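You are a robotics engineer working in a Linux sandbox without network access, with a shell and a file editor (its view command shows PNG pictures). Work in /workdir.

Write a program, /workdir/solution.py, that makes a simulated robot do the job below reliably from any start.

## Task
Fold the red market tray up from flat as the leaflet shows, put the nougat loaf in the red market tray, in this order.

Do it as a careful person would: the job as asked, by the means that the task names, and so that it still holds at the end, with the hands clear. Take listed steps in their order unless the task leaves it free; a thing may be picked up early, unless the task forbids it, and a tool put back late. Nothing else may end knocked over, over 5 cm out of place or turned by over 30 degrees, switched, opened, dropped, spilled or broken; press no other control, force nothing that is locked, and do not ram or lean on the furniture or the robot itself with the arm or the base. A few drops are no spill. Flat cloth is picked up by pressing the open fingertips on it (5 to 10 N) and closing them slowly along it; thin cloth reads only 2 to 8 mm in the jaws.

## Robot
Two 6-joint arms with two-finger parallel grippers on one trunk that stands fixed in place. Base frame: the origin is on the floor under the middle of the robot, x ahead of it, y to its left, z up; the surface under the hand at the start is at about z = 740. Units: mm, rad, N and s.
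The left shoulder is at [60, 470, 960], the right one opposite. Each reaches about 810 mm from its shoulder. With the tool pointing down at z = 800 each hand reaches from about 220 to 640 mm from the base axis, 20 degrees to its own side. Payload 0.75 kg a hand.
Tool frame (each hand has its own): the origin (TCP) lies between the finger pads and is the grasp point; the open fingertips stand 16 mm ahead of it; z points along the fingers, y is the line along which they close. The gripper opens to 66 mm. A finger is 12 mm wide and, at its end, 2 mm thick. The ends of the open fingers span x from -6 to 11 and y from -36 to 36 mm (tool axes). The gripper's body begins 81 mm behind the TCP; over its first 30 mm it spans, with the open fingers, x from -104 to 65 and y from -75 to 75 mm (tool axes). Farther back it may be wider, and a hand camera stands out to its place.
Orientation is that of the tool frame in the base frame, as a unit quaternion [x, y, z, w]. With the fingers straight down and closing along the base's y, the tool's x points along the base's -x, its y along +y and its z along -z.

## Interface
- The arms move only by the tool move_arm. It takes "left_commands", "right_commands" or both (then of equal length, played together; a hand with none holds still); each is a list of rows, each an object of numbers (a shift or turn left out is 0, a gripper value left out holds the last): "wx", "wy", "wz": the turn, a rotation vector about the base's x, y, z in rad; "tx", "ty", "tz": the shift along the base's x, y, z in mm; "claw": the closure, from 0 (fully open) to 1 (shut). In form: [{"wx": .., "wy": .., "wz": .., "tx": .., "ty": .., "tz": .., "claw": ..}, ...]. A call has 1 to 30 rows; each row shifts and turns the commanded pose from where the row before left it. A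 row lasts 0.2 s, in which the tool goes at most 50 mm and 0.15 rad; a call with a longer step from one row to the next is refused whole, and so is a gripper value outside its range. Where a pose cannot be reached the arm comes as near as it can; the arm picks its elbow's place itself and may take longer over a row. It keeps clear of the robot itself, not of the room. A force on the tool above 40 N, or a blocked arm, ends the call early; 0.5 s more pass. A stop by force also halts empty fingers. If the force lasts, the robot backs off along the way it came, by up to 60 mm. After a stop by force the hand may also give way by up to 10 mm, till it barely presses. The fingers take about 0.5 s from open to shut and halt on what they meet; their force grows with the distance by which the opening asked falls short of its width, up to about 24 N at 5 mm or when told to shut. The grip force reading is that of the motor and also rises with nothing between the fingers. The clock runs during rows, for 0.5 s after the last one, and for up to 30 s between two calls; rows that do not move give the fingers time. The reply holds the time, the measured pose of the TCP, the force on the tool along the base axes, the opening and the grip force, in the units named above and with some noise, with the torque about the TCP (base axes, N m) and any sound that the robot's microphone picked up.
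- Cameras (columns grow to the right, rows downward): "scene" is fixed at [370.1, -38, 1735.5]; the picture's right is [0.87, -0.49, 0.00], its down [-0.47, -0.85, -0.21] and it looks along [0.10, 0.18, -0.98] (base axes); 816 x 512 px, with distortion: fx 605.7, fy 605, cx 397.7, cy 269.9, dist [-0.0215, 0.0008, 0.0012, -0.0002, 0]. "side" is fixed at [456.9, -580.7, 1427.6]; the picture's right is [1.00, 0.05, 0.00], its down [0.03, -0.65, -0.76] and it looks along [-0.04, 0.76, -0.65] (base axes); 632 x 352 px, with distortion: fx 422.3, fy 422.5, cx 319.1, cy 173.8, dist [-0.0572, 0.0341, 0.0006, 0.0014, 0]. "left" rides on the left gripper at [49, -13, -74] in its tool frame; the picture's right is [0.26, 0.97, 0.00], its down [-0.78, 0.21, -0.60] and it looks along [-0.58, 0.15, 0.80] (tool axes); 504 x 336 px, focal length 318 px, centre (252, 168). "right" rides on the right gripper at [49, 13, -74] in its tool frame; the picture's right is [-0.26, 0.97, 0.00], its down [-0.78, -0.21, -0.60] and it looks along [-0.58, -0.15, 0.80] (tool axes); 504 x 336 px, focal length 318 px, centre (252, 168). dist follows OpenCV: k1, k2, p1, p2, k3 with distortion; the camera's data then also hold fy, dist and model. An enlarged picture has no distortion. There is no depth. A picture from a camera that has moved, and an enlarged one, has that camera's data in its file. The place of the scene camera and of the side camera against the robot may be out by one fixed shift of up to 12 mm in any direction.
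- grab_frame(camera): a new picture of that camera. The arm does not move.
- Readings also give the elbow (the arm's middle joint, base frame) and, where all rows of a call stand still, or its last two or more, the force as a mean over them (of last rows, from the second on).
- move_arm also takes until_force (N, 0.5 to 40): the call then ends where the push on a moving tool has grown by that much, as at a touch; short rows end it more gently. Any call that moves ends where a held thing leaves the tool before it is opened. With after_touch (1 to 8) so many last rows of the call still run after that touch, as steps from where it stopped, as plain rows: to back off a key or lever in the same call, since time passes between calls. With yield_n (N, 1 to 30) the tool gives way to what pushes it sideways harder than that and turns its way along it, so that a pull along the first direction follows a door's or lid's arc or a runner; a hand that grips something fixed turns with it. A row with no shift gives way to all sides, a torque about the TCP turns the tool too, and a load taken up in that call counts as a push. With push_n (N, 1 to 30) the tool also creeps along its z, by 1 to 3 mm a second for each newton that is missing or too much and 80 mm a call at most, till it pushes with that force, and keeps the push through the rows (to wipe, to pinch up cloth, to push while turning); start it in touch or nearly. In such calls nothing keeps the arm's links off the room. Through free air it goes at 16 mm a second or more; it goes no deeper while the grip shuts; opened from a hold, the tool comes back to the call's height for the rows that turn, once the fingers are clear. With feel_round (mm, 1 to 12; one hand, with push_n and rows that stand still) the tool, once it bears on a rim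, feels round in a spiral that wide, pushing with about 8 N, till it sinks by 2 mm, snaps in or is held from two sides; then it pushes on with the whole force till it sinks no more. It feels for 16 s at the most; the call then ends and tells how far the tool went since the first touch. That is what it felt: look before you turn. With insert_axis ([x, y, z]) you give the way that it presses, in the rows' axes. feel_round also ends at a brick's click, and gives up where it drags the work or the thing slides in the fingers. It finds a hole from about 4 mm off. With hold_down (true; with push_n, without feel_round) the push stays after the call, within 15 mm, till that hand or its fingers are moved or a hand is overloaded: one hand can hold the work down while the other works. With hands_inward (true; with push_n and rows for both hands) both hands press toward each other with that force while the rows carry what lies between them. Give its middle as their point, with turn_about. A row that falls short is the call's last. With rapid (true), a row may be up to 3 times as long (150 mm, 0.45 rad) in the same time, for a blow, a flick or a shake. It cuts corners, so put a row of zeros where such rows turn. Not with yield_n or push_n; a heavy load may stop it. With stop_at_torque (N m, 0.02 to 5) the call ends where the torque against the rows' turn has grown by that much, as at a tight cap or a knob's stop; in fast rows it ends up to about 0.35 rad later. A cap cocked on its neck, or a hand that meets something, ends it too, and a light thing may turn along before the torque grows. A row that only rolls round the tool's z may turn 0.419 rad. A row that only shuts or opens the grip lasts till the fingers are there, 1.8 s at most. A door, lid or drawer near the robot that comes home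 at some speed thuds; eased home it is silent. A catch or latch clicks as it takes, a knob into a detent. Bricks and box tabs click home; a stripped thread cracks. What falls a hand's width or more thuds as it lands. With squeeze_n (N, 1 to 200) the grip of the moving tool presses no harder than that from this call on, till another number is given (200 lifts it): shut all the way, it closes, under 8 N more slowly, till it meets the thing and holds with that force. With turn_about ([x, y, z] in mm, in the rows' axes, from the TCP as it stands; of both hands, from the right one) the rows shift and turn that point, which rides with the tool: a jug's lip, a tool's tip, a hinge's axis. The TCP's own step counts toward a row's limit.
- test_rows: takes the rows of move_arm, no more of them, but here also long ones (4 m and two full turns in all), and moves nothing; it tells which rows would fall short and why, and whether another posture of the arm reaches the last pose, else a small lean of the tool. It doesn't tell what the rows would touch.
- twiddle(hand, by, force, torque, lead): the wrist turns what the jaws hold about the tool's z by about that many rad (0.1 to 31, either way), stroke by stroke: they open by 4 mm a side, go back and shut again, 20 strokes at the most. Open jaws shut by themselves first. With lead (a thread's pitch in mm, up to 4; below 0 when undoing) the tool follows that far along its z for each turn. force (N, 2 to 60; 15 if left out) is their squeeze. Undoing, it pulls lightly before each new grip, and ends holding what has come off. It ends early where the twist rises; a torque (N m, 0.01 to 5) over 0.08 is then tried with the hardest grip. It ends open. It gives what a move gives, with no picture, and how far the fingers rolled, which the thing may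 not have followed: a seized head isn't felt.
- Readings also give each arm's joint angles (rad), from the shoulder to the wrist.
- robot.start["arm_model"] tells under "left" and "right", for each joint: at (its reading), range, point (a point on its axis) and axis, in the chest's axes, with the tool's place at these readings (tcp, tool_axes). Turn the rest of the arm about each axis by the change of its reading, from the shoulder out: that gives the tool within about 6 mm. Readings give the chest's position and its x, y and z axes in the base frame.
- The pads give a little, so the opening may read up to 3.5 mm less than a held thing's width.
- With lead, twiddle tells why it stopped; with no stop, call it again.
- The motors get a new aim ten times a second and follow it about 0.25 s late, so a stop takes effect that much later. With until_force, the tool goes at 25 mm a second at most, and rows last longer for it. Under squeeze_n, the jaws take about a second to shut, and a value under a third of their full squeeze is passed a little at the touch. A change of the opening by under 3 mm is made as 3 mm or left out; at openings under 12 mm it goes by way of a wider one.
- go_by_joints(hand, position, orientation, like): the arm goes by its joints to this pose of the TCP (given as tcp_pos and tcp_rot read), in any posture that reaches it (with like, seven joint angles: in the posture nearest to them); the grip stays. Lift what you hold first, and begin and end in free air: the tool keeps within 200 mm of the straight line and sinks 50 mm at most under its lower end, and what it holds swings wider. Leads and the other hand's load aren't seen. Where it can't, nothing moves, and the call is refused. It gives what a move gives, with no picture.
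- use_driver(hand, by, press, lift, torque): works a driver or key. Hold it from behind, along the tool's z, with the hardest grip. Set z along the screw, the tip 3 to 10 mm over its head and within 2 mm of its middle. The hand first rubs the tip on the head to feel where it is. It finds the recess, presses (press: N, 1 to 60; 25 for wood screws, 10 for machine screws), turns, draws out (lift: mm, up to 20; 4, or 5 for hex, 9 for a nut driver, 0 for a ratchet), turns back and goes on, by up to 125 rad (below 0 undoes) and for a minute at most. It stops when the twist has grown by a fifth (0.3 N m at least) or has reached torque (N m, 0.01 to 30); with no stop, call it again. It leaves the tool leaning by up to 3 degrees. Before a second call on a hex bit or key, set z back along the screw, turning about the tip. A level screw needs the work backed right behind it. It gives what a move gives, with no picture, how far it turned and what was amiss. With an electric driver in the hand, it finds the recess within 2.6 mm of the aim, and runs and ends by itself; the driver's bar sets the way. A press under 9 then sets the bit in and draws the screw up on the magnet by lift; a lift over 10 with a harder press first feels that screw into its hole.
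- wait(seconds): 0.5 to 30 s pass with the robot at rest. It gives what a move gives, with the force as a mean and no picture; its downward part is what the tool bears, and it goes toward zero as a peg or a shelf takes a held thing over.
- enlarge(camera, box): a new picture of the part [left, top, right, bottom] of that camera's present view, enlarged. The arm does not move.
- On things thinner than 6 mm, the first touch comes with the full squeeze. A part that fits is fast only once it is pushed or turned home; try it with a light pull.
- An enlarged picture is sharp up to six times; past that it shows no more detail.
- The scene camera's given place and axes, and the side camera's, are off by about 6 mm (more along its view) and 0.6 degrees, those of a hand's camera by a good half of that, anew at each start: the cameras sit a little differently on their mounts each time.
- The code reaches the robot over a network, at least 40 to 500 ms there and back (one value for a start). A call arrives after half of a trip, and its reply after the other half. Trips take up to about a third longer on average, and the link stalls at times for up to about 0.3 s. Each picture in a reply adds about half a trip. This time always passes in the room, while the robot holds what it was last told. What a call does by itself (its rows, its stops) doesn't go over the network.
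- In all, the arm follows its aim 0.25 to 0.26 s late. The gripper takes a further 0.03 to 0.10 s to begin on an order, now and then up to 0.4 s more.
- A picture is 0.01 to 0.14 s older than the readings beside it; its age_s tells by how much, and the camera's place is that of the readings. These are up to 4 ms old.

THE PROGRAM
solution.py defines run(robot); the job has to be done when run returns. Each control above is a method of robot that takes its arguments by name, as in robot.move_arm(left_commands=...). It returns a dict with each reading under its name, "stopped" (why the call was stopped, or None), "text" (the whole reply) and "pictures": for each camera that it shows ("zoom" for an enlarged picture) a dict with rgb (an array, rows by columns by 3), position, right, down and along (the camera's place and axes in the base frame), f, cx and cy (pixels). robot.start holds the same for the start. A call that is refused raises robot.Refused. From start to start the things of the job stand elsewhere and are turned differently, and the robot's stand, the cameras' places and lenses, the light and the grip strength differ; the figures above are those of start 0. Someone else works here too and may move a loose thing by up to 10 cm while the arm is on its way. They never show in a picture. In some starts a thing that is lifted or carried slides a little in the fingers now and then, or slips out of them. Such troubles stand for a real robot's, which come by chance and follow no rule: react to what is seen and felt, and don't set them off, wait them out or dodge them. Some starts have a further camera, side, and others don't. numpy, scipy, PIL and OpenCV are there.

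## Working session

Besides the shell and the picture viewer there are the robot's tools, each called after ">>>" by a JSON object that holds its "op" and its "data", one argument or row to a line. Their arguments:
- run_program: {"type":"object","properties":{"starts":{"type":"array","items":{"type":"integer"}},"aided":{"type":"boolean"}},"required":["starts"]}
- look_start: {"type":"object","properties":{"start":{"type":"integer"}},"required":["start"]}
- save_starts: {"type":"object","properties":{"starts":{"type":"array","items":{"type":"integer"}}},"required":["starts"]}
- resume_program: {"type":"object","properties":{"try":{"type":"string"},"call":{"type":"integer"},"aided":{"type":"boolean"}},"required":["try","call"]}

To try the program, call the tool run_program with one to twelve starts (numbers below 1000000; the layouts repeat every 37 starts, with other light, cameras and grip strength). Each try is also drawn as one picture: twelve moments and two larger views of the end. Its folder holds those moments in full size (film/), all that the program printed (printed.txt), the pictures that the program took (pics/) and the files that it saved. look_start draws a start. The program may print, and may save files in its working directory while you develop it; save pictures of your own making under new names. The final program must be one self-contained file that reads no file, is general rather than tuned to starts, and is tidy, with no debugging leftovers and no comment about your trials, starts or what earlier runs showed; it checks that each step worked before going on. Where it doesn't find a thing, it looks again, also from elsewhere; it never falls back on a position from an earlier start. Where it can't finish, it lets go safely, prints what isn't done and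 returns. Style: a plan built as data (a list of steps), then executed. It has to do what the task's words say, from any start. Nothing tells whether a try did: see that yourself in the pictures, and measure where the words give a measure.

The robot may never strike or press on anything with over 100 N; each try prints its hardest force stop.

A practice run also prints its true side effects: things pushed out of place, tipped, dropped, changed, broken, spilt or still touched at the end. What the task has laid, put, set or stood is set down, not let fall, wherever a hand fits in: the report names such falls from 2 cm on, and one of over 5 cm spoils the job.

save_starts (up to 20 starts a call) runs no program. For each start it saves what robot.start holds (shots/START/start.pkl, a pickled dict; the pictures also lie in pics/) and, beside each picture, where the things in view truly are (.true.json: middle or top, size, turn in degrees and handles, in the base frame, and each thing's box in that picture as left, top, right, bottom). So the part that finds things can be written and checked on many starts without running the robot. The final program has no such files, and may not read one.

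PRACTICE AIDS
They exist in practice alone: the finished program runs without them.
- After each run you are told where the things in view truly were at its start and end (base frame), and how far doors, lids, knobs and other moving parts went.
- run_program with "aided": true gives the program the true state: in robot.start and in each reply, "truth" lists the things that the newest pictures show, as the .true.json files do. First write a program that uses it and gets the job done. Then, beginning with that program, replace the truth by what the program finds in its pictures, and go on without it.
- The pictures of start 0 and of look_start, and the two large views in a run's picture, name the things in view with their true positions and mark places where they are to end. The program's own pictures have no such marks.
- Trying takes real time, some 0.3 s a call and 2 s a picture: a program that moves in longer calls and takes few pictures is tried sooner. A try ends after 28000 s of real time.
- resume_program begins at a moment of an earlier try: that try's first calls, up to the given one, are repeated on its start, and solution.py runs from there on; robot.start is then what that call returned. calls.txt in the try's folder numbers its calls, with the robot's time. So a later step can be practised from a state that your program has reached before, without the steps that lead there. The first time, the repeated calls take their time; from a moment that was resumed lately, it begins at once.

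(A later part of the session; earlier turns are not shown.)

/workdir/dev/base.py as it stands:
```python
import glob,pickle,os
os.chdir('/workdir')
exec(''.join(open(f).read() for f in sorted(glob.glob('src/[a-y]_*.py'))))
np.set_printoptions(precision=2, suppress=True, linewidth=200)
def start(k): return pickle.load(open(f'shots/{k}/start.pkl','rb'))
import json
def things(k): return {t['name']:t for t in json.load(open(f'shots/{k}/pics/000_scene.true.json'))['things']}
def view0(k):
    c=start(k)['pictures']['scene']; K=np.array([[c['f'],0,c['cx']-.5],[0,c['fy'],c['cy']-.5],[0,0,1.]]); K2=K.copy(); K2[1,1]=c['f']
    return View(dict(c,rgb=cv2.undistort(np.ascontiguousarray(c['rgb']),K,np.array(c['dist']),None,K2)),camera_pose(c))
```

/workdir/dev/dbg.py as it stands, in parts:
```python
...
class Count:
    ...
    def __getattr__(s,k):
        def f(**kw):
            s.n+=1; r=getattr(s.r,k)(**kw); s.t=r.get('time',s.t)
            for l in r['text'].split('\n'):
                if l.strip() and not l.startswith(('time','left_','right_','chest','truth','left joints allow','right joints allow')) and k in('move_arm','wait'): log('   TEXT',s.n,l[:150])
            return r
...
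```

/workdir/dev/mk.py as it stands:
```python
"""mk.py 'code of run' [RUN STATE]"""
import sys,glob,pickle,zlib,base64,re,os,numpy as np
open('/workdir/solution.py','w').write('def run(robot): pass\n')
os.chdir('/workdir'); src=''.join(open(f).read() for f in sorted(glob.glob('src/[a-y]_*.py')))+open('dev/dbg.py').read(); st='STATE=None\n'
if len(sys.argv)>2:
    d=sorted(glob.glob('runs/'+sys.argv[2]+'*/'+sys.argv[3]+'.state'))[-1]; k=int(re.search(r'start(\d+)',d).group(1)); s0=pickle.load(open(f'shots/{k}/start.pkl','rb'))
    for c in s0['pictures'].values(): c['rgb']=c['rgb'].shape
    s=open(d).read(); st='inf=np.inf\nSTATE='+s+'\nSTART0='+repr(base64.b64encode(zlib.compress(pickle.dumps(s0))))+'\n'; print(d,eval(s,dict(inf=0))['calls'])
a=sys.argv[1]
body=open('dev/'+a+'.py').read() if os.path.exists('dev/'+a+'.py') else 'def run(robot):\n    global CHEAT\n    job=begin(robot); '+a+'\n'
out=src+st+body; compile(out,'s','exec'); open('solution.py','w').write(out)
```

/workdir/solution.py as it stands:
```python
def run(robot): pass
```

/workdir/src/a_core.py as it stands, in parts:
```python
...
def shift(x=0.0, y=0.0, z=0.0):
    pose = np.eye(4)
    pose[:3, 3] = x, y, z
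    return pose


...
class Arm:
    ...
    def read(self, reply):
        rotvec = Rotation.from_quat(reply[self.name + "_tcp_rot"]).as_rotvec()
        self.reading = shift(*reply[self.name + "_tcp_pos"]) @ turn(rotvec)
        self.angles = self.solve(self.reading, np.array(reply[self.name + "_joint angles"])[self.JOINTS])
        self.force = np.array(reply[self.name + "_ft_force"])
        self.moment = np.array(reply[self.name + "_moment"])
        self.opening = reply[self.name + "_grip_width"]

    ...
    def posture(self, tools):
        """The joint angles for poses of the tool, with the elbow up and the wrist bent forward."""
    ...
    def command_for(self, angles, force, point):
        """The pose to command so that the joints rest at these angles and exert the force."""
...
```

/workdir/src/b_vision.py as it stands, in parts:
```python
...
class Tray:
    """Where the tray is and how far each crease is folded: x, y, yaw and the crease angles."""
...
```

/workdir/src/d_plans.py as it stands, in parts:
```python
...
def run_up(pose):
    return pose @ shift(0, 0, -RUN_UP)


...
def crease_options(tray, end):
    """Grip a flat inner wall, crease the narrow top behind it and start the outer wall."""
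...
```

>>> {"op": "resume_program", "data": {
  "try": "052_start0",
  "call": 39,
  "aided": true
}}

```text
start 0: the program ran to its end; ended at 138 s after 0 calls; force stops 0; side effects: none; picture: runs/054_start0/film.png
truly, at the start (base frame, mm): red market tray middle [428.0, 219.0, 741.0], turned 83.0 degrees; nougat loaf middle [447.0, -132.0, 757.0], turned -13.0 degrees; red market tray inside top [424.0, 219.0, 742.0], turned 83.0 degrees; red market tray left inner wall middle [408.0, 54.0, 741.0], turned to -0.0 degrees (shut 90.0, open 0.0); red market tray left wall top middle [411.0, 80.0, 741.0], turned to -0.0 degrees (shut 90.0, open 0.0); red market tray right back ear middle [368.0, 338.0, 741.0], turned to 0.0 degrees (shut 90.0, open 0.0); red market tray back wall middle [353.0, 228.0, 741.0], turned to -0.0 degrees (shut 90.0, open 0.0); red market tray left outer wall middle [414.0, 105.0, 741.0], turned to 0.0 degrees (shut 90.0, open 0.0); red market tray left back ear middle [341.0, 118.0, 741.0], turned to 0.0 degrees (shut 90.0, open 0.0); red market tray right outer wall middle [442.0, 332.0, 741.0], turned to 0.0 degrees (shut 90.0, open 0.0); red market tray right wall top middle [445.0, 358.0, 741.0], turned to -0.0 degrees (shut 90.0, open 0.0); red market tray right inner wall middle [448.0, 383.0, 741.0], turned to -0.0 degrees (shut 90.0, open 0.0); red market tray left front ear middle [488.0, 100.0, 741.0], turned to -0.0 degrees (shut 90.0, open 0.0); red market tray right front ear middle [515.0, 320.0, 741.0], turned to 0.0 degrees (shut 90.0, open 0.0); red market tray front wall middle [503.0, 210.0, 741.0], turned to -0.0 degrees (shut 90.0, open 0.0)
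truly, at the end (base frame, mm): red market tray middle [428.0, 219.0, 741.0], turned 83.0 degrees; nougat loaf middle [447.0, -132.0, 757.0], turned -13.0 degrees; red market tray inside top [424.0, 219.0, 742.0], turned 83.0 degrees; red market tray right back ear middle [368.0, 338.0, 741.0], turned to 0.0 degrees (shut 90.0, open 0.0); red market tray right inner wall middle [448.0, 383.0, 741.0], turned to -0.0 degrees (shut 90.0, open 0.0); red market tray right wall top middle [445.0, 358.0, 741.0], turned to -0.0 degrees (shut 90.0, open 0.0); red market tray right outer wall middle [442.0, 332.0, 741.0], turned to 0.0 degrees (shut 90.0, open 0.0); red market tray back wall middle [353.0, 228.0, 741.0], turned to -0.0 degrees (shut 90.0, open 0.0); red market tray right front ear middle [515.0, 320.0, 741.0], turned to 0.0 degrees (shut 90.0, open 0.0); red market tray front wall middle [503.0, 210.0, 741.0], turned to -0.0 degrees (shut 90.0, open 0.0); red market tray left back ear middle [341.0, 118.0, 741.0], turned to 0.0 degrees (shut 90.0, open 0.0); red market tray left outer wall middle [414.0, 105.0, 741.0], turned to 0.0 degrees (shut 90.0, open 0.0); red market tray left wall top middle [411.0, 80.0, 741.0], turned to -0.0 degrees (shut 90.0, open 0.0); red market tray left front ear middle [488.0, 100.0, 741.0], turned to -0.0 degrees (shut 90.0, open 0.0); red market tray left inner wall middle [408.0, 54.0, 741.0], turned to -0.0 degrees (shut 90.0, open 0.0)
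truly, parts that move: red market tray left inner wall turns from 90 (shut) to 0 (open) degrees: -0 at the start, -0 to -0 on the way, -0 at the end; red market tray left wall top turns from 90 (shut) to 0 (open) degrees: -0 at the start, -0 to -0 on the way, -0 at the end; red market tray right back ear turns from 90 (shut) to 0 (open) degrees: 0 at the start, 0 to 0 on the way, 0 at the end; red market tray back wall turns from 90 (shut) to 0 (open) degrees: -0 at the start, -0 to -0 on the way, -0 at the end; red market tray left outer wall turns from 90 (shut) to 0 (open) degrees: 0 at the start, 0 to 0 on the way, 0 at the end; red market tray left back ear turns from 90 (shut) to 0 (open) degrees: 0 at the start, 0 to 0 on the way, 0 at the end; red market tray right outer wall turns from 90 (shut) to 0 (open) degrees: 0 at the start, 0 to 0 on the way, 0 at the end; red market tray right wall top turns from 90 (shut) to 0 (open) degrees: -0 at the start, -0 to -0 on the way, -0 at the end
```

```bash
cd /workdir && sed -i 's/eval(s,dict(inf=0))/eval(s,dict(inf=0,np=np))/' dev/mk.py && python3 dev/mk.py 'CHEAT=True; job.off=[.4,-2.5,-.2]; play(job,1)' 052 s0
```

```text
runs/052_start0/s0.state 39
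```

>>> {"op": "resume_program", "data": {
  "try": "052_start0",
  "call": 39,
  "aided": true
}}

```text
start 0: the program ran to its end; ended at 1114 s after 317 calls; force stops 2, the hardest at 50 N; side effects: none; picture: runs/055_start0/film.png
truly, at the start (base frame, mm): red market tray middle [428.0, 219.0, 741.0], turned 83.0 degrees; nougat loaf middle [447.0, -132.0, 757.0], turned -13.0 degrees; red market tray inside top [424.0, 219.0, 742.0], turned 83.0 degrees; red market tray left inner wall middle [408.0, 54.0, 741.0], turned to -0.0 degrees (shut 90.0, open 0.0); red market tray left wall top middle [411.0, 80.0, 741.0], turned to -0.0 degrees (shut 90.0, open 0.0); red market tray right back ear middle [368.0, 338.0, 741.0], turned to 0.0 degrees (shut 90.0, open 0.0); red market tray back wall middle [353.0, 228.0, 741.0], turned to -0.0 degrees (shut 90.0, open 0.0); red market tray left outer wall middle [414.0, 105.0, 741.0], turned to 0.0 degrees (shut 90.0, open 0.0); red market tray left back ear middle [341.0, 118.0, 741.0], turned to 0.0 degrees (shut 90.0, open 0.0); red market tray right outer wall middle [442.0, 332.0, 741.0], turned to 0.0 degrees (shut 90.0, open 0.0); red market tray right wall top middle [445.0, 358.0, 741.0], turned to -0.0 degrees (shut 90.0, open 0.0); red market tray right inner wall middle [448.0, 383.0, 741.0], turned to -0.0 degrees (shut 90.0, open 0.0); red market tray left front ear middle [488.0, 100.0, 741.0], turned to -0.0 degrees (shut 90.0, open 0.0); red market tray right front ear middle [515.0, 320.0, 741.0], turned to 0.0 degrees (shut 90.0, open 0.0); red market tray front wall middle [503.0, 210.0, 741.0], turned to -0.0 degrees (shut 90.0, open 0.0)
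truly, at the end (base frame, mm): red market tray middle [398.0, 97.0, 741.0], turned 91.0 degrees; nougat loaf middle [510.0, -241.0, 757.0], turned -90.0 degrees; red market tray inside top [394.0, 97.0, 742.0], turned 91.0 degrees; red market tray right inner wall middle [394.0, 254.0, 766.0], turned to 41.0 degrees (shut 90.0, open 0.0); red market tray left inner wall middle [401.0, -69.0, 742.0], turned to -0.0 degrees (shut 90.0, open 0.0); red market tray left back ear middle [364.0, 5.0, 768.0], turned to 84.1 degrees (shut 90.0, open 0.0); red market tray left wall top middle [400.0, -44.0, 742.0], turned to 0.6 degrees (shut 90.0, open 0.0); red market tray right wall top middle [395.0, 237.0, 748.0], turned to 1.3 degrees (shut 90.0, open 0.0); red market tray right back ear middle [360.0, 187.0, 768.0], turned to 82.5 degrees (shut 90.0, open 0.0); red market tray left front ear middle [436.0, 7.0, 768.0], turned to 84.6 degrees (shut 90.0, open 0.0); red market tray left outer wall middle [400.0, -18.0, 741.0], turned to 0.8 degrees (shut 90.0, open 0.0); red market tray right outer wall middle [395.0, 211.0, 744.0], turned to 8.0 degrees (shut 90.0, open 0.0); red market tray right front ear middle [432.0, 188.0, 768.0], turned to 84.1 degrees (shut 90.0, open 0.0); red market tray back wall middle [340.0, 96.0, 764.0], turned to 75.7 degrees (shut 90.0, open 0.0); red market tray front wall middle [456.0, 98.0, 764.0], turned to 75.3 degrees (shut 90.0, open 0.0)
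truly, parts that move: red market tray left inner wall turns from 90 (shut) to 0 (open) degrees: -0 at the start, -0.1 to -0 on the way, -0 at the end; red market tray left wall top turns from 90 (shut) to 0 (open) degrees: -0 at the start, -0.1 to 1.2 on the way, 0.6 at the end; red market tray right back ear turns from 90 (shut) to 0 (open) degrees: 0 at the start, 0 to 142.1 on the way, 82.5 at the end; red market tray back wall turns from 90 (shut) to 0 (open) degrees: -0 at the start, -0.1 to 129.5 on the way, 75.7 at the end; red market tray left outer wall turns from 90 (shut) to 0 (open) degrees: 0 at the start, 0 to 3.6 on the way, 0.8 at the end; red market tray left back ear turns from 90 (shut) to 0 (open) degrees: 0 at the start, -1.2 to 145.1 on the way, 84.1 at the end; red market tray right outer wall turns from 90 (shut) to 0 (open) degrees: 0 at the start, -5.7 to 12.5 on the way, 8 at the end; red market tray right wall top turns from 90 (shut) to 0 (open) degrees: -0 at the start, -0 to 3.2 on the way, 1.3 at the end
FAILED close the left end
```

```bash
cd /workdir && dev/C 055 . 190 | head -150
```

```text
runs/055_start0/
#### STEP 1 move the loaf out of the way
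 * clear_loaf right option 0 strain 0.39
   41 travel<grip_loaf  r e[0,1,1] r[0,0,1] F[2,-2,2] w66.0 | @428,216/83 loaf447,-132,757/-13
   42 grip_loaf<grip_loaf  r e[-1,-1,0] r[0,0,0] F[2,-1,2] w66.0 | 
   44 grip_loaf<grip_loaf  r e[0,-1,1] r[0,0,0] F[1,-2,2] w66.0 | 
   45 grip_loaf<grip_loaf  r e[-1,1,-3] r[0,0,0] F[1,-2,2] w47.0 | loaf446,-135,757/-14
SEEN [ 448.5 -135.5  166. ]
LOAF [ 445.  -134.5  166.5] off [-1.   0.5  0.5] z 757.0 tilt 0
   46 clear_loaf<play  r e[-1,1,-1] r[0,0,0] F[-3,6,-1] w47.0 | loaf510,-241,757/-89
   47 release<clear_loaf  r e[-1,0,-3] r[0,0,-1] F[-1,-1,-4] w66.0 | 
LOAF [ 509.  -244.5   90. ] off [-2.  -3.5 -1. ] z 757.0 tilt 0
## saved s1 call 49 real 19 sim 166
#### STEP 2 raise the first long wall
 * pinch_ear left option 1 strain 0.76
   53 pinch_ear<raise_wall  l e[1,0,2] r[0,0,0] F[-1,2,22] w65.8 | 
   54 pinch_ear<raise_wall  l e[1,0,1] r[0,0,0] F[1,9,21] w65.8 | 
   55 pinch_ear<raise_wall  l e[1,0,1] r[0,0,0] F[0,5,20] w65.8 | 
   56 pinch_ear<raise_wall  l e[1,0,1] r[0,0,0] F[1,8,20] w65.8 | 
   57 pinch_ear<raise_wall  l e[1,0,1] r[0,0,0] F[2,6,21] w66.0 | 
   58 pinch_ear<raise_wall  l e[-2,0,1] r[0,0,0] F[0,5,22] w59.8 | 
   59 pinch_ear<raise_wall  l e[-3,0,-1] r[1,4,2] F[5,3,26] w54.7 | e+-=52
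   60 let_up<pinch_ear  l e[1,0,-3] r[0,0,0] F[0,-1,-2] w65.8 | e+-=23
LOOK 64 @430,215/83 e+-=24
   off [ 0.2 -0.8  0.3] 
 * to [346.  300.   82.8]
 * move_tray left option 0 strain 0.68
   68 approach<drag  l e[0,0,1] r[0,0,0] F[1,-1,6] w55.4 | @429,214/83
   69 drag<move_tray  l e[-4,-1,1] r[0,0,-1] F[-6,-7,15] w55.4 | @354,288/84
   70 drag<move_tray  l e[-7,0,1] r[0,0,-2] F[-8,-6,15] w56.4 | 
   71 let_up<drag  l e[0,0,0] r[0,0,0] F[1,0,-4] w55.7 | 
LOOK 75 @353,291/83 e+-=24
   off [-0.2  1.  -0.4] 
 * lift_wall left option 5 strain 0.69
   79 shut<seize  l e[-4,0,4] r[0,1,-1] F[-3,7,14] w6.0 | @352,288/83 e+-=31
   80 lift_wall<raise_wall  l e[-1,1,0] r[0,0,1] F[0,-1,4] w1.0 | w-=63 e+-=45
   81 lift_wall<raise_wall  l e[1,1,0] r[0,0,1] F[0,0,-4] w1.0 | @353,290/84 w-=50
   82 release<lift_wall  l e[1,-1,0] r[0,0,0] F[-1,-2,-4] w36.0 | @351,288/86 w-=33 e+-=24
LOOK 85 @351,288/86 w-=34 e+-=25
   off [-0.1  0.2 -0.1] 
 * bend_wall left option 11 strain 0.72
   90 shut<seize  l e[0,1,7] r[1,0,-1] F[2,11,16] w2.6 | @356,286/86 w-=50
   91 bend_wall<raise_wall  l e[1,0,0] r[0,0,0] F[0,0,3] w1.0 | @351,288/87 w-=130 e+-=1
   93 release<bend_wall  l e[-1,0,-3] r[0,0,0] F[0,0,-3] w30.0 | @351,288/85 w-=76 e+-=10
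LOOK 96 @351,289/85 e-+=2 w-=77 e+-=10
   off [0.  0.2 0.4] 
## saved s2 call 96 real 118 sim 306
#### STEP 3 raise the second long wall
 * pinch_ear left option 1 strain 0.96
   TEXT 100 stops so far: 1, the hardest at 47 N
   TEXT 100 stopped in row 4 (left hand): the force on the tool passed its limit at 47 N (the readings are from after the stop); the commanded pose is now the mea
   100 pinch_ear<raise_wall  l e[0,0,0] r[0,0,0] F[-1,0,4] w65.8 | 
   TEXT 101 stops so far: 1, the hardest at 47 N
   101 pinch_ear<raise_wall  l e[1,3,1] r[1,0,0] F[1,5,13] w66.0 | 
   TEXT 102 stops so far: 1, the hardest at 47 N
   102 pinch_ear<raise_wall  l e[1,3,1] r[0,0,0] F[1,2,10] w66.0 | 
   TEXT 103 stops so far: 1, the hardest at 47 N
   103 pinch_ear<raise_wall  l e[1,3,1] r[0,0,0] F[2,6,12] w65.8 | 
   TEXT 104 stops so far: 1, the hardest at 47 N
   104 pinch_ear<raise_wall  l e[-1,3,1] r[0,0,-1] F[0,2,13] w59.5 | 
   TEXT 105 stops so far: 1, the hardest at 47 N
   105 pinch_ear<raise_wall  l e[-1,2,-1] r[0,2,1] F[6,1,20] w52.3 | e++=54
   TEXT 106 stops so far: 1, the hardest at 47 N
   106 let_up<pinch_ear  l e[-1,-3,5] r[-1,0,-1] F[1,0,-4] w66.0 | @352,286/85 e++=23
   TEXT 107 stops so far: 1, the hardest at 47 N
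   TEXT 108 stops so far: 1, the hardest at 47 N
LOOK 110 @352,286/85 w+=2 e++=29 e-+=2 w-=77 e+-=10
   off [-0.2  0.6  0.1] e+++6
 * to [472. 300.  80.]
 * move_tray left option 2 strain 0.73
   TEXT 111 stops so far: 1, the hardest at 47 N
   TEXT 112 stops so far: 1, the hardest at 47 N
   TEXT 113 stops so far: 1, the hardest at 47 N
   TEXT 114 stops so far: 1, the hardest at 47 N
   TEXT 115 stops so far: 1, the hardest at 47 N
   115 shut<slide  l e[0,0,0] r[0,0,0] F[0,-1,4] w1.0 | 
   TEXT 116 stops so far: 1, the hardest at 47 N
   116 slide<move_tray  l e[0,1,0] r[0,0,0] F[1,8,2] w1.0 | @471,302/80 tilt1
   TEXT 117 stops so far: 1, the hardest at 47 N
   117 release<slide  l e[1,0,-4] r[0,0,0] F[0,-1,-4] w30.0 | @473,302/80
   TEXT 118 stops so far: 1, the hardest at 47 N
   TEXT 119 stops so far: 1, the hardest at 47 N
LOOK 121 @474,301/80 e++=24 e-+=2 w-=77 e+-=10
   off [ 0.2 -1.1  0.3] 
 * lift_wall left option 7 strain 0.70
   TEXT 122 stops so far: 1, the hardest at 47 N
   TEXT 123 stops so far: 1, the hardest at 47 N
   TEXT 124 stops so far: 1, the hardest at 47 N
   TEXT 125 stops so far: 1, the hardest at 47 N
   125 shut<seize  l e[-3,0,4] r[0,1,0] F[-1,5,13] w7.2 | @472,300/80 e++=29
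   TEXT 126 stops so far: 1, the hardest at 47 N
   126 lift_wall<raise_wall  l e[2,-1,2] r[-1,0,0] F[-1,5,1] w1.0 | @469,302/78 w+=63 e++=44 tilt1
   TEXT 127 stops so far: 1, the hardest at 47 N
   127 lift_wall<raise_wall  l e[-1,-1,2] r[0,0,0] F[2,-6,-4] w1.0 | @468,298/78 w+=51
   TEXT 128 stops so far: 1, the hardest at 47 N
   128 release<lift_wall  l e[1,0,0] r[0,0,0] F[0,1,-3] w36.0 | @471,298/78 w+=33 e++=24
   TEXT 129 stops so far: 1, the hardest at 47 N
   TEXT 130 stops so far: 1, the hardest at 47 N
LOOK 132 @471,298/77 w+=34 e++=24 e-+=2 w-=77 e+-=10
   off [ 0.   0.  -0.4] 
 * bend_wall left option 19 strain 0.49
   TEXT 133 stops so far: 1, the hardest at 47 N
   TEXT 134 stops so far: 1, the hardest at 47 N
   TEXT 135 stops so far: 1, the hardest at 47 N
   TEXT 136 stops so far: 1, the hardest at 47 N
   TEXT 137 stops so far: 1, the hardest at 47 N
   137 shut<seize  l e[0,-8,7] r[-2,0,1] F[-2,-7,12] w2.2 | w+=51
   TEXT 138 stops so far: 1, the hardest at 47 N
   138 bend_wall<raise_wall  l e[-1,-2,3] r[-1,0,0] F[2,6,3] w1.0 | @429,306/77 w+=129 e++=9 w-=54 o+=-6 t+=2 i+=2 tilt1
   TEXT 139 stops so far: 1, the hardest at 47 N
   TEXT 140 stops so far: 1, the hardest at 47 N
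   140 release<bend_wall  l e[0,-1,0] r[0,0,0] F[0,1,-4] w30.0 | @428,308/79 w+=76 e++=12 w-=61 o+=-0
   TEXT 141 stops so far: 1, the hardest at 47 N
LOOK 143 @429,307/78 w+=77 e++=13 e-+=16 w-=63 e+-=10 e--=-2
   off [ 0.6 -1.  -0.3] e-++17
 * bend_wall left option 11 strain 0.72
   TEXT 144 stops so far: 1, the hardest at 47 N
   TEXT 145 stops so far: 1, the hardest at 47 N
   TEXT 146 stops so far: 1, the hardest at 47 N
   TEXT 147 stops so far: 1, the hardest at 47 N
   147 shut<seize  l e[0,-1,3] r[0,0,0] F[1,9,4] w1.0 | @436,306/79 w-=74
   TEXT 148 stops so far: 2, the hardest at 50 N
   TEXT 148 stopped in row 13 (left hand): the force on the tool passed its limit at 50 N (the readings are from after the stop); the commanded pose is now the me
   148 bend_wall<raise_wall  l e[0,0,0] r[0,0,0] F[1,1,3] w1.2 | @432,304/77 w-=122 e+-=1 tilt9
   TEXT 149 stops so far: 2, the hardest at 50 N
   TEXT 150 stops so far: 2, the hardest at 50 N
   150 release<bend_wall  l e[-1,-3,1] r[0,0,1] F[0,0,-3] w30.0 | @431,306/79 w-=76 e+-=10
   TEXT 151 stops so far: 2, the hardest at 50 N
LOOK 153 @432,306/79 w+=77 e++=13 w-=77 e+-=10
   off [ 0.9 -0.9 -0.1] 
## saved s3 call 153 real 238 sim 485
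#### STEP 4 turn in the right ears
 * to [402. -50.  90.]
 * move_tray left option 0 strain 1.08
   TEXT 154 stops so far: 2, the hardest at 50 N
   TEXT 155 stops so far: 2, the hardest at 50 N
   TEXT 156 stops so far: 2, the hardest at 50 N
   TEXT 157 stops so far: 2, the hardest at 50 N
   157 shut<slide  l e[0,0,0] r[0,0,0] F[0,3,3] w1.0 | 
   TEXT 158 stops so far: 2, the hardest at 50 N
   158 slide<move_tray  l e[-1,1,1] r[0,0,0] F[8,5,1] w1.0 | @403,-52/90 w+=74 tilt2
   TEXT 159 stops so far: 2, the hardest at 50 N
   159 release<slide  l e[0,1,-4] r[0,0,0] F[-9,-6,-3] w30.0 | 
   TEXT 160 stops so far: 2, the hardest at 50 N
LOOK 162 @401,-53/90 w+=75 e++=13 e-+=-2 w-=77 e+-=10 e--=-2
   off [-2.  -0.2  0.1] 
 * hold left option 0 strain 0.83
   TEXT 163 stops so far: 2, the hardest at 50 N
   TEXT 164 stops so far: 2, the hardest at 50 N
   TEXT 165 stops so far: 2, the hardest at 50 N
```

```bash
cd /workdir && sed -i "s/'left joints allow'/'stops so far','left joints allow'/" dev/dbg.py && sed -i 's#\$d/log.txt |#$d/log.txt | grep -v "stops so far" |#' dev/C && dev/C 055 . 175 | sed -n '/STEP 4/,$p' | tail -n +9 | head -120
```

```text
 * hold left option 0 strain 0.83
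   167 shut<hold  l e[-2,0,1] r[0,0,0] F[2,1,3] w1.0 | @406,-54/90 w+=84
   168 hold<tuck_ears  l e[-2,0,0] r[0,0,0] F[0,0,9] w1.0 | 
LOOK 171 @406,-54/89 w+=74 e++=13 w-=77 e+-=9
   off [ 0.3  0.1 -0.4] w+-9
 * tuck_ears right option 0 strain 0.89
   176 shut<tuck_ears  r e[2,-2,0] r[-1,0,0] F[-1,2,4] w1.0 | 
   178 tuck_ears<play  r e[0,-1,1] r[0,0,-2] F[2,-2,6] w1.2 | e-+=145
   180 release<tuck_ears  r e[0,1,0] r[1,0,0] F[0,0,-3] w19.9 | @403,-56/89 e-+=84
LOOK 183 @404,-56/89 w+=83 e++=13 e-+=85 w-=77 e+-=9
   off [ 1.  -0.1  0.2] 
 * tuck_ears right option 0 strain 0.80
   186 approach<tuck_ears  r e[1,-3,5] r[-1,0,0] F[-1,0,10] w33.4 | loaf511,-241,754/-90
   187 shut<tuck_ears  r e[0,-1,1] r[0,0,0] F[0,-2,7] w1.0 | loaf510,-241,757/-90
   189 tuck_ears<play  r e[-1,0,1] r[0,0,1] F[-4,3,4] w1.0 | w-=86 e--=146
   191 release<tuck_ears  r e[-1,2,-4] r[0,0,0] F[1,0,-4] w19.9 | w-=76 e--=85
LOOK 194 @404,-55/89 w+=84 e++=13 e-+=84 w-=77 e+-=10 e--=91
   off [0.7 0.5 0.1] e--+6
   195 release<let_go  l e[0,1,-2] r[0,0,0] F[-6,-4,-3] w25.9 | w+=76
LOOK 199 @402,-56/89 w+=77 e++=13 e-+=85 w-=77 e+-=10 e--=85
   off [-1.4 -0.6  0.1] 
## saved s4 call 199 real 364 sim 632
#### STEP 5 turn in the left ears
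 * to [402.  90.  90.]
 * move_tray left option 0 strain 1.09
   203 shut<slide  l e[0,-2,0] r[0,0,0] F[9,5,2] w1.0 | @407,-56/89
   204 slide<move_tray  l e[0,0,-1] r[0,0,0] F[-7,-4,-2] w1.0 | @403,88/90
   205 release<slide  l e[2,0,-3] r[0,0,0] F[-5,-4,-3] w30.0 | 
LOOK 208 @402,90/90 w+=77 e++=13 e-+=85 w-=77 e+-=10 e--=85
   off [-1.   0.1 -0.2] 
 * hold right option 0 strain 0.68
   213 shut<hold  r e[1,-1,0] r[0,0,0] F[-3,2,2] w1.0 | @405,90/90 w+=83
   214 hold<tuck_ears  r e[0,0,0] r[0,0,0] F[-3,3,6] w1.0 | 
LOOK 217 @403,90/90 w+=76 e++=13 e-+=84 w-=77 e+-=10 e--=85
   off [-1.  -0.6  0.1] w+-7
 * tuck_ears left option 1 strain 0.60
   222 shut<tuck_ears  l e[0,-1,-1] r[0,0,0] F[1,1,1] w1.0 | 
   224 tuck_ears<play  l e[3,-3,0] r[0,0,4] F[-2,-2,5] w1.2 | e++=142
   226 release<tuck_ears  l e[-1,0,-1] r[0,0,0] F[0,0,-4] w19.9 | e++=83
LOOK 229 @404,90/90 w+=84 e++=85 e-+=84 w-=77 e+-=10 e--=85
   off [-0.6 -0.1  0.1] 
 * tuck_ears left option 1 strain 0.58
   233 shut<tuck_ears  l e[0,0,0] r[0,0,-1] F[1,1,6] w1.0 | 
   235 tuck_ears<play  l e[2,0,1] r[1,0,-2] F[7,6,4] w1.2 | w-=83 e+-=145
   237 release<tuck_ears  l e[0,0,-2] r[0,0,0] F[-1,0,-4] w19.9 | w-=76 e+-=85
LOOK 240 @404,90/90 w+=84 e++=83 e-+=84 w-=77 e+-=88 e--=85
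   off [-1.4 -0.3 -0.2] e+-+3
   241 release<let_go  r e[0,-1,-2] r[0,0,0] F[6,-5,-2] w25.9 | w+=76
LOOK 245 @406,93/89 w+=77 e++=83 e-+=84 w-=77 e+-=85 e--=85
   off [ 0.1  1.3 -0.3] 
## saved s5 call 245 real 480 sim 770
#### STEP 6 close the left end
 * hold right option 0 strain 0.67
   250 shut<hold  r e[0,0,0] r[0,0,0] F[-4,2,2] w1.0 | @407,92/90 w+=84
   251 hold<close_end  r e[0,0,0] r[0,0,0] F[-4,2,7] w1.0 | 
LOOK 254 @406,92/90 w+=76 e++=83 e-+=84 w-=77 e+-=85 e--=85
   off [-1.2 -0.6 -0.2] w+-7
 * crease_end left option 0 strain 0.54
   255 crease_end<close_end  r e[-2,1,-4] r[0,1,0] F[0,0,-4] w1.0 | @404,90/90 w+=71 tilt13
   257 travel<approach  l e[0,0,-1] r[0,0,0] F[-1,0,1] w33.6 | @404,94/90 w+=67 tilt17
   258 approach<crease_end  l e[0,-1,1] r[0,0,0] F[0,-1,3] w33.6 |  tilt17
   259 approach<crease_end  l e[0,1,1] r[0,0,0] F[1,4,3] w33.6 |  tilt18
   260 crease_end<close_end  r e[-1,2,0] r[0,0,1] F[-1,0,10] w1.0 l e[-3,-1,4] r[0,1,0] F[0,-1,10] w6.5 | w+=83 i+=27
   261 crease_end<close_end  l e[2,-1,-4] r[0,0,1] F[6,-1,4] w1.0 r e[0,2,0] r[0,0,0] F[-9,3,11] w1.0 | i+=57
   TEXT 262 left hand out of reach, approached as far as the arm can: row 3 (row 3: joint 6 at its end (1 is at the shoulder); short by 6.0 mm and 0.087 rad)
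   262 crease_end<close_end  l e[4,-2,-5] r[1,7,2] F[14,1,6] w1.4 r e[0,1,0] r[1,0,-1] F[-15,1,15] w1.0 | w+=85 i+=70
   TEXT 263 left hand out of reach, approached as far as the arm can: row 1 (row 1: joint 6 at its end (1 is at the shoulder); short by 18.0 mm and 0.052 rad)
   263 crease_end<close_end  l e[12,-2,-6] r[0,22,2] F[16,-1,6] w1.9 r e[1,2,0] r[1,-1,-1] F[-19,2,10] w1.0 | i+=72
   TEXT 264 left hand out of reach, approached as far as the arm can: row 1 (row 1: joint 6 at its end (1 is at the shoulder); short by 3.0 mm and 0.105 rad)
   264 crease_end<close_end  l e[20,-3,-5] r[0,32,2] F[14,-1,7] w1.9 r e[2,2,0] r[1,-1,-1] F[-15,1,13] w1.0 | 
   TEXT 265 left hand out of reach, approached as far as the arm can: row 1 (row 1: joint 6 at its end (1 is at the shoulder); short by 3.0 mm and 0.105 rad)
   265 crease_end<close_end  l e[26,-3,-2] r[0,44,1] F[15,0,10] w1.9 r e[2,3,0] r[1,-1,-1] F[-16,2,11] w1.0 | 
   TEXT 267 left hand out of reach, approached as far as the arm can: row 16 (row 16: joint 6 at its end (1 is at the shoulder); short by 5.0 mm and 0.052 rad)
   267 crease_end<close_end  l e[44,-2,-10] r[1,47,-1] F[-1,1,-4] w1.0 r e[2,3,2] r[0,0,0] F[2,-1,8] w1.2 | @404,96/90 o+=12 i+=49 o-=4 tilt4
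   268 release<crease_end  l e[43,-9,6] r[-1,48,0] F[0,0,-4] w30.0 | @400,98/92 w+=84 o+=8 t+=-0 i+=32 tilt3
   TEXT 270 left hand out of reach, approached as far as the arm can: row 27 (row 27: the arm can't take that pose from this posture; short by 2.0 mm and 0.052 ra
   270 travel<watch  l e[53,-24,12] r[-44,-2,19] F[-1,-5,0] w66.0 | @400,96/92 o-=1
LOOK 272 @399,97/92 w+=84 e++=83 e-+=84 w-=77 e+-=85 e--=85 o+=9 t+=74 i+=-34
   off [-1.2  1.  -0.1] t++74 i+-67
   273 release<let_go  r e[0,0,-2] r[0,0,0] F[6,-4,-3] w25.9 | w+=76
LOOK 277 @401,97/91 w+=77 e++=83 e-+=84 w-=77 e+-=85 e--=85 o+=8 i+=33 o-=2
   off [0.  1.2 0.4] 
 * hold right option 0 strain 0.66
   282 shut<hold  r e[0,0,0] r[0,0,0] F[-6,3,3] w1.0 | @402,94/91 w+=84
   283 hold<close_end  r e[0,0,0] r[0,0,0] F[-3,2,8] w1.0 | 
LOOK 286 @401,95/91 w+=76 e++=83 e-+=84 w-=77 e+-=85 e--=85 o+=7 i+=32
   off [-1.4 -0.6  0.1] w+-8
 * crease_end left option 0 strain 0.52
   287 crease_end<close_end  r e[-1,0,-4] r[0,1,0] F[1,-1,-4] w1.0 | @400,94/91 w+=70 tilt14
   289 travel<approach  l e[0,1,0] r[0,1,0] F[0,-1,3] w33.1 | @400,96/91 w+=67 tilt17
   290 approach<crease_end  l e[1,0,0] r[0,0,0] F[2,4,2] w33.1 |  tilt18
   291 approach<crease_end  l e[1,1,0] r[0,0,0] F[2,4,2] w33.1 | t+=2 i+=45 tilt18
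   292 crease_end<close_end  r e[-1,1,0] r[0,0,0] F[0,-1,12] w1.0 l e[2,1,-1] r[0,0,0] F[0,0,2] w0.0 | @400,94/91 w+=84 i+=41
   293 release<crease_end  l e[0,1,0] r[0,0,0] F[-1,-4,-4] w30.0 | 
LOOK 298 @399,95/91 w+=84 e++=83 e-+=84 w-=77 e+-=84 e--=85 o+=8 i+=42
   off [-1.3  0.2  0.3] 
   299 release<let_go  r e[1,0,-2] r[0,0,0] F[5,-4,-3] w25.9 | w+=76
LOOK 303 @400,96/91 w+=77 e++=83 e-+=84 w-=77 e+-=85 e--=85 o+=8 i+=41
   off [-0.1  1.1  0.3] 
 * hold right option 0 strain 0.67
   308 shut<hold  r e[1,0,1] r[0,0,0] F[-2,2,2] w1.0 | w+=84
   309 hold<close_end  r e[1,0,1] r[0,0,0] F[-2,1,5] w1.0 | 
LOOK 312 @400,94/91 w+=76 e++=83 e-+=84 w-=77 e+-=84 e--=85 o+=8 i+=41
   off [-0.5 -0.1 -0.2] w+-7
 * crease_end left option 0 strain 0.52
   313 crease_end<close_end  r e[0,1,-3] r[0,0,0] F[1,-1,-4] w1.0 | @398,94/91 w+=70 tilt14
   315 travel<approach  l e[0,0,-1] r[0,0,0] F[0,-2,1] w33.1 | @398,96/91 w+=66 tilt17
   316 approach<crease_end  l e[1,1,-1] r[0,0,0] F[0,0,3] w33.1 |  tilt17
   317 approach<crease_end  l e[2,0,0] r[0,0,0] F[2,5,2] w33.1 | i+=44 tilt18
   318 crease_end<close_end  r e[0,1,1] r[0,0,0] F[0,-1,12] w1.0 l e[0,1,0] r[0,0,0] F[-1,0,2] w0.0 | @399,94/91 w+=84 i+=41
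   319 release<crease_end  l e[0,-2,1] r[0,0,0] F[-1,-5,-3] w30.0 | 
LOOK 324 @398,95/91 w+=84 e++=83 e-+=84 w-=77 e+-=84 e--=85 o+=8 t+=-4 i+=45
   off [-1.2 -0.9  0.4] t+-5 i++4
   325 release<let_go  r e[1,1,-2] r[0,0,0] F[6,-4,-3] w25.9 | w+=76
LOOK 329 @399,97/91 w+=77 e++=83 e-+=84 w-=77 e+-=84 e--=85 o+=8 i+=41
   off [0.  1.1 0.4] 
 * hold right option 0 strain 0.67
   334 shut<hold  r e[0,-1,0] r[0,0,0] F[-4,1,2] w1.0 | w+=83
   335 hold<close_end  r e[0,0,0] r[0,0,0] F[-1,1,6] w1.0 | 
LOOK 338 @400,95/91 w+=76 e++=83 e-+=84 w-=76 e+-=84 e--=85 o+=7 i+=41
```

```bash
cd /workdir && cat dev/e27.py; python3 - <<'E'
exec(open('dev/base.py').read())
class Rb: pass
r=Rb(); r.start=start(0); job=Job(r); a=job.left; print(a.limits)
job.tray=Tray([406,92,90]+[0]*12)
for o in crease_options(job.tray,1):
    bite,h=o.choice
    for p in (run_up(bite.entry),bite.entry,h(0,48,12),h(0,63,12),h(0,78,12),h(0,135,-35),h(0,150,-38),h(46,90,-21)):
        q=a.posture(p@shift(*-TIP)); print(q, a.posture(a.command_for(q,vec(0,-8,-3),TIP)), p[:3,3], p[:3,2])
E
grep -n "crease" -A0 runs/046*/log.txt | head -0; dev/C 046 . 170 | head -30
```

```text
def precrease(job,arm,holder,grip,end):
    rig=job.rig; inner=('inner',end); tray=job.tray.folded({('outer',end):0,('top',end):0,inner:0}); U=tray.pose[:3,0]*end
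    def at(o,d,out,flip,i=12): return on_panel(tray.folded({('outer',end):o,('top',end):d-i}).crease(inner),i,out,0,flip)
    def options():
        for flip in FLIPS:
            bite=bite_of(tray.crease(inner),20,50,0,flip)
            yield (bite,flip),[bite.entry,at(0,90,bite.out,flip),at(0,130,bite.out,flip)]
    (bite,flip),strain=easiest(arm,options()); job.note('flap',strain,bite.out,bite.opening)
    rig.move({holder:[Way(grip),Way(shift(0,0,30)@grip)]},step=10); err(job,holder,shift(0,0,30)@grip,'lifted')
    job.approach(arm,bite.entry,bite.opening); err(job,arm,bite.entry,'entry')
    rig.move({holder:[Way(shift(0,0,15)@grip),Way(grip),Way(grip,downward(5))],arm:[Way(bite.entry),Way(bite.touch),Way(bite.touch),Way(bite.touch),Way(bite.shut),Way(bite.shut,opening=0)]},rest=2); err(job,arm,bite.shut,'shut')
    job.extra=[-1,grip.tolist(),flip.tolist(),bite.out]; save(job,'bitten')
    d0=50
    for d,f in ((60,3),(75,7),(90,10),(105,12),(120,12),(132,12),(132,14)):
        a=max(0,d-100); F=-U*f*cos(a)+downward(3+f*sin(a))
        ws=[Way(at(0,x,bite.out,flip),F) for x in np.linspace(d0,d,4)[1:]]; d0=d
        rig.move({arm:ws,holder:[Way(grip,U*f*cos(a)+downward(5))]},rest=3); err(job,arm,ws[-1].pose,'d%d'%d); err(job,holder,grip,'   h')
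    side(job,130)
    ws=[Way(at(0,x,bite.out,flip)) for x in (125,110,95,85)]
    rig.move({arm:ws,holder:[Way(grip,downward(5))]},rest=3); err(job,arm,ws[-1].pose,'back')
    save(job,'creased')
    ws=[Way(at(o,80,bite.out,flip)) for o in (5,15,25,35,45,55)]
    rig.move({arm:ws},rest=8); err(job,arm,ws[-1].pose,'up')
    job.release(arm,at(25,80,bite.out,flip),30); job.look()
def run(robot):
    job=begin(robot); rig,arm=job.rig,job.left; job.look(); R=job.right
    for i in range(2): job.park(arm); log(difference(arm.tool,arm.aim))
    grip=R.tool@shift(*TIP)
    precrease(job,arm,R,grip,-1)
    job.rise(arm,130); side(job,150); save(job,'flap')
[[-3.05  3.05]
 [-1.82  1.22]
 [ 0.03  3.11]
 [-3.05  3.05]
 [-1.83  2.2 ]
 [-3.05  3.05]]
[0.11 0.46 2.11 1.07 0.82 2.39] [0.18 0.45 2.11 1.12 0.84 2.4 ] [406.   291.5  783.36] [-0.   -0.64 -0.77]
[0.19 0.56 2.09 1.18 0.75 2.32] [0.25 0.55 2.08 1.23 0.77 2.32] [406.   265.79 752.72] [-0.   -0.64 -0.77]
[0.33 0.48 2.04 0.91 0.64 2.72] [0.39 0.47 2.04 0.97 0.66 2.72] [406.   245.15 766.23] [-0.   -0.5  -0.87]
[ 0.47  0.47  1.94  0.39  0.65 -2.98] [ 0.53  0.45  1.93  0.48  0.64 -2.97] [406.   238.09 769.42] [-0.   -0.26 -0.97]
[ 0.61  0.52  1.8   0.    0.82 -2.54] [ 0.67  0.51  1.79  0.1   0.8  -2.54] [406.   230.44 770.68] [-0. -0. -1.]
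[ 0.69  0.6   1.67 -0.16  0.99 -2.36] [ 0.75  0.59  1.65 -0.06  0.96 -2.36] [406.   221.93 769.07] [-0.    0.17 -0.98]
[ 0.77  0.72  1.5  -0.29  1.21 -2.23] [ 0.83  0.7   1.49 -0.19  1.18 -2.23] [406.   216.13 766.69] [-0.    0.37 -0.93]
[ 0.81  0.71  1.39 -0.3   1.37 -2.23] [ 0.87  0.7   1.38 -0.2   1.34 -2.23] [406.   201.23 800.84] [-0.    0.42 -0.91]
[ 0.11  0.46  2.11  1.07  0.82 -0.75] [ 0.18  0.45  2.11  1.12  0.83 -0.75] [406.   291.5  783.36] [-0.   -0.64 -0.77]
[ 0.19  0.56  2.09  1.18  0.75 -0.82] [ 0.25  0.55  2.08  1.23  0.77 -0.82] [406.   265.79 752.72] [-0.   -0.64 -0.77]
[ 0.33  0.48  2.04  0.91  0.64 -0.43] [ 0.39  0.47  2.04  0.97  0.66 -0.42] [406.   245.15 766.23] [-0.   -0.5  -0.87]
[0.47 0.47 1.94 0.39 0.65 0.17] [0.53 0.45 1.94 0.48 0.64 0.17] [406.   238.09 769.42] [-0.   -0.26 -0.97]
[0.61 0.52 1.8  0.   0.82 0.61] [0.67 0.51 1.79 0.1  0.8  0.61] [406.   230.44 770.68] [-0. -0. -1.]
[ 0.69  0.6   1.67 -0.16  0.99  0.79] [ 0.75  0.58  1.65 -0.06  0.96  0.79] [406.   221.93 769.07] [-0.    0.17 -0.98]
[ 0.77  0.72  1.5  -0.29  1.21  0.91] [ 0.83  0.7   1.49 -0.19  1.18  0.91] [406.   216.13 766.69] [-0.    0.37 -0.93]
[ 0.81  0.71  1.39 -0.3   1.37  0.92] [ 0.87  0.69  1.38 -0.2   1.33  0.92] [406.   201.23 800.84] [-0.    0.42 -0.91]
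runs/046_start1/
look @379,119/-94 w+=75 e-+=76 w-=77 e+-=10 e--=71
[-4.9 -3.8 -1.5 -0.1 -0.   0. ]
[ 0.5  2.8 -2.8  0.   0.  -0. ]
flap 0.37 25.28 33.36 | @379,119/-94 w+=75 e-+=76 w-=77 e+-=10 e--=71
lifted r e [ 0.3 -0.4 -5.6] [-0.2 -0.1 -0.2] F [ 0  0 -4] q [ 66  44  79  -2  29 157] want [ 66  43  79  -2  30 157] w 0.8 @377,120/-93 w+=75 e-+=76 w-=67 e+-=10 e--=71 t
entry l e [ 0.7  0.5 -0.2] [-0.1 -0.   0. ] F [-3 -6  6] q [  7  31 121  63  46 -51] want [  7  31 122  63  46 -51] w 33.6 @378,122/-93 w+=75 e-+=76 w-=67 e+-=10 e--=71 t
shut l e [8. 2. 6.] [-0.4 -1.4 -0. ] F [ 0 -8 18] q [  8  32 121  65  47 -51] want [  7  32 121  65  45 -52] w 1.7 @380,120/-94 w+=75 e-+=76 w-=77 e+-=10 e--=71 i-=43
saved bitten call 192 real 14
d60 l e [-1.8  1.  -7.5] [-1.1  0.3  0.4] F [-4  2  1] q [ 15  27 120  51  39 -31] want [ 15  26 121  51  39 -31] w 0.8 @380,120/-94 w+=75 e-+=76 w-=77 e+-=10 e--=71 t-=1
   h r e [-1.   1.3 -0.1] [ 0.   0.4 -0.2] F [ 3  1 13] q [ 65  46  79  -2  26 157] want [ 66  46  79  -3  26 157] w 0.8 @380,120/-94 w+=75 e-+=76 w-=77 e+-=10 e--=71 t-=
d75 l e [-3.5  1.1 -7.4] [-1.2 -0.9  1.8] F [-14   0  -1] q [ 23  25 117  26  36   0] want [ 24  24 117  24  36   1] w 1.1 @380,121/-94 w+=75 e-+=76 w-=78 e+-=10 e--=71 t
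   h r e [-1.4  1.4 -0.1] [-0.1  0.8 -0.5] F [16 -1 13] q [ 65  46  79  -2  25 157] want [ 66  46  79  -3  26 157] w 0.8 @380,121/-94 w+=75 e-+=76 w-=78 e+-=10 e--=71 t-=
d90 l e [ 2.9  2.5 -1.8] [-1.  -2.8  2. ] F [-22  -2   3] q [ 32  26 110   4  43  26] want [ 33  26 110   0  44  29] w 2.0 @380,121/-94 w+=75 e-+=76 w-=78 e+-=10 e--=71 o
   h r e [-1.8  1.3 -0.1] [-0.4  0.9 -0.8] F [29 -3 15] q [ 65  47  79  -2  26 157] want [ 66  46  79  -3  26 157] w 0.8 @380,121/-94 w+=75 e-+=76 w-=78 e+-=10 e--=71 o-=
   TEXT 196 stopped in row 4 (left hand): the arm was blocked; the commanded pose is now the measured one
d105 l e [-4.8  4.3 -6. ] [-2.  -7.7  1.5] F [-1  2  6] q [ 36  31 104  -6  52  37] want [ 40  32 102 -14  57  45] w 1.0 @381,120/-95 w+=75 e-+=76 w-=78 e+-=10 e--=71 t-=
   h r e [-2.1  1.5  0. ] [-0.5  1.1 -1.3] F [ 3 -1  2] q [ 65  47  79  -2  25 158] want [ 66  46  79  -3  26 157] w 0.8 @381,120/-95 w+=75 e-+=76 w-=78 e+-=10 e--=71 t-=
   TEXT 197 stopped in row 5 (left hand): the arm was blocked; the commanded pose is now the measured one
d120 l e [-8.8  5.8 -4.8] [ -2.  -16.8   2.1] F [0 1 7] q [ 38  33 100 -11  57  43] want [ 46  40  91 -23  71  54] w 1.1 @381,120/-95 w+=75 e-+=76 w-=78 e+-=10 e--=71 t-=
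   h r e [-1.7  2.2  0.2] [-0.9  1.2 -1.2] F [3 0 2] q [ 65  46  79  -1  25 157] want [ 66  46  79  -3  26 157] w 0.8 @381,120/-95 w+=75 e-+=76 w-=78 e+-=10 e--=71 t-=136
   TEXT 198 left hand out of reach, approached as far as the arm can: row 5 (row 5: the arm would meet the other arm; short by 4.0 mm and 0.07 rad)
   TEXT 198 stopped in row 5 (left hand): the arm was blocked; the commanded pose is now the measured one
d132 l e [-10.4   5.9  -3.1] [ -3.2 -21.1   3.4] F [0 2 8] q [ 41  38  93 -15  66  47] want [ 50  48  82 -28  84  57] w 1.3 @380,120/-95 w+=75 e-+=76 w-=78 e+-=10 e--=71 
   h r e [-2.1  0.8  0.1] [-1.2  1.3 -1.9] F [4 0 1] q [ 65  46  79  -1  25 158] want [ 66  46  79  -3  26 157] w 0.8 @380,120/-95 w+=75 e-+=76 w-=78 e+-=10 e--=71 t-=149
   TEXT 199 left hand out of reach, approached as far as the arm can: row 2 (row 2: the arm would meet the other arm; short by 5.0 mm and 0.017 rad)
   TEXT 199 stopped in row 3 (left hand): the arm was blocked; the commanded pose is now the measured one
d132 l e [-8.7  5.8 -5.4] [ -4.3 -18.2   4.4] F [-3 -2 10] q [ 42  41  90 -16  70  48] want [ 50  48  82 -28  84  57] w 1.4 @380,120/-95 w+=76 e-+=86 w-=79 e+-=10 e--=71 
   h r e [-2.3  0.7  0.2] [-1.4  1.4 -1.7] F [3 0 2] q [ 65  46  79  -1  25 157] want [ 66  46  79  -3  26 157] w 0.8 @380,120/-95 w+=76 e-+=86 w-=79 e+-=10 e--=71 t-=165
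back l e [2.7 4.1 2.9] [ 0.8 -1.   0.6] F [ 0  3 -4] q [ 30  24 113   8  40  20] want [ 30  25 113   7  40  21] w 0.8 @383,117/-94 w+=75 e-+=76 w-=84 e+-=10 e--=71 o-=3 t
```

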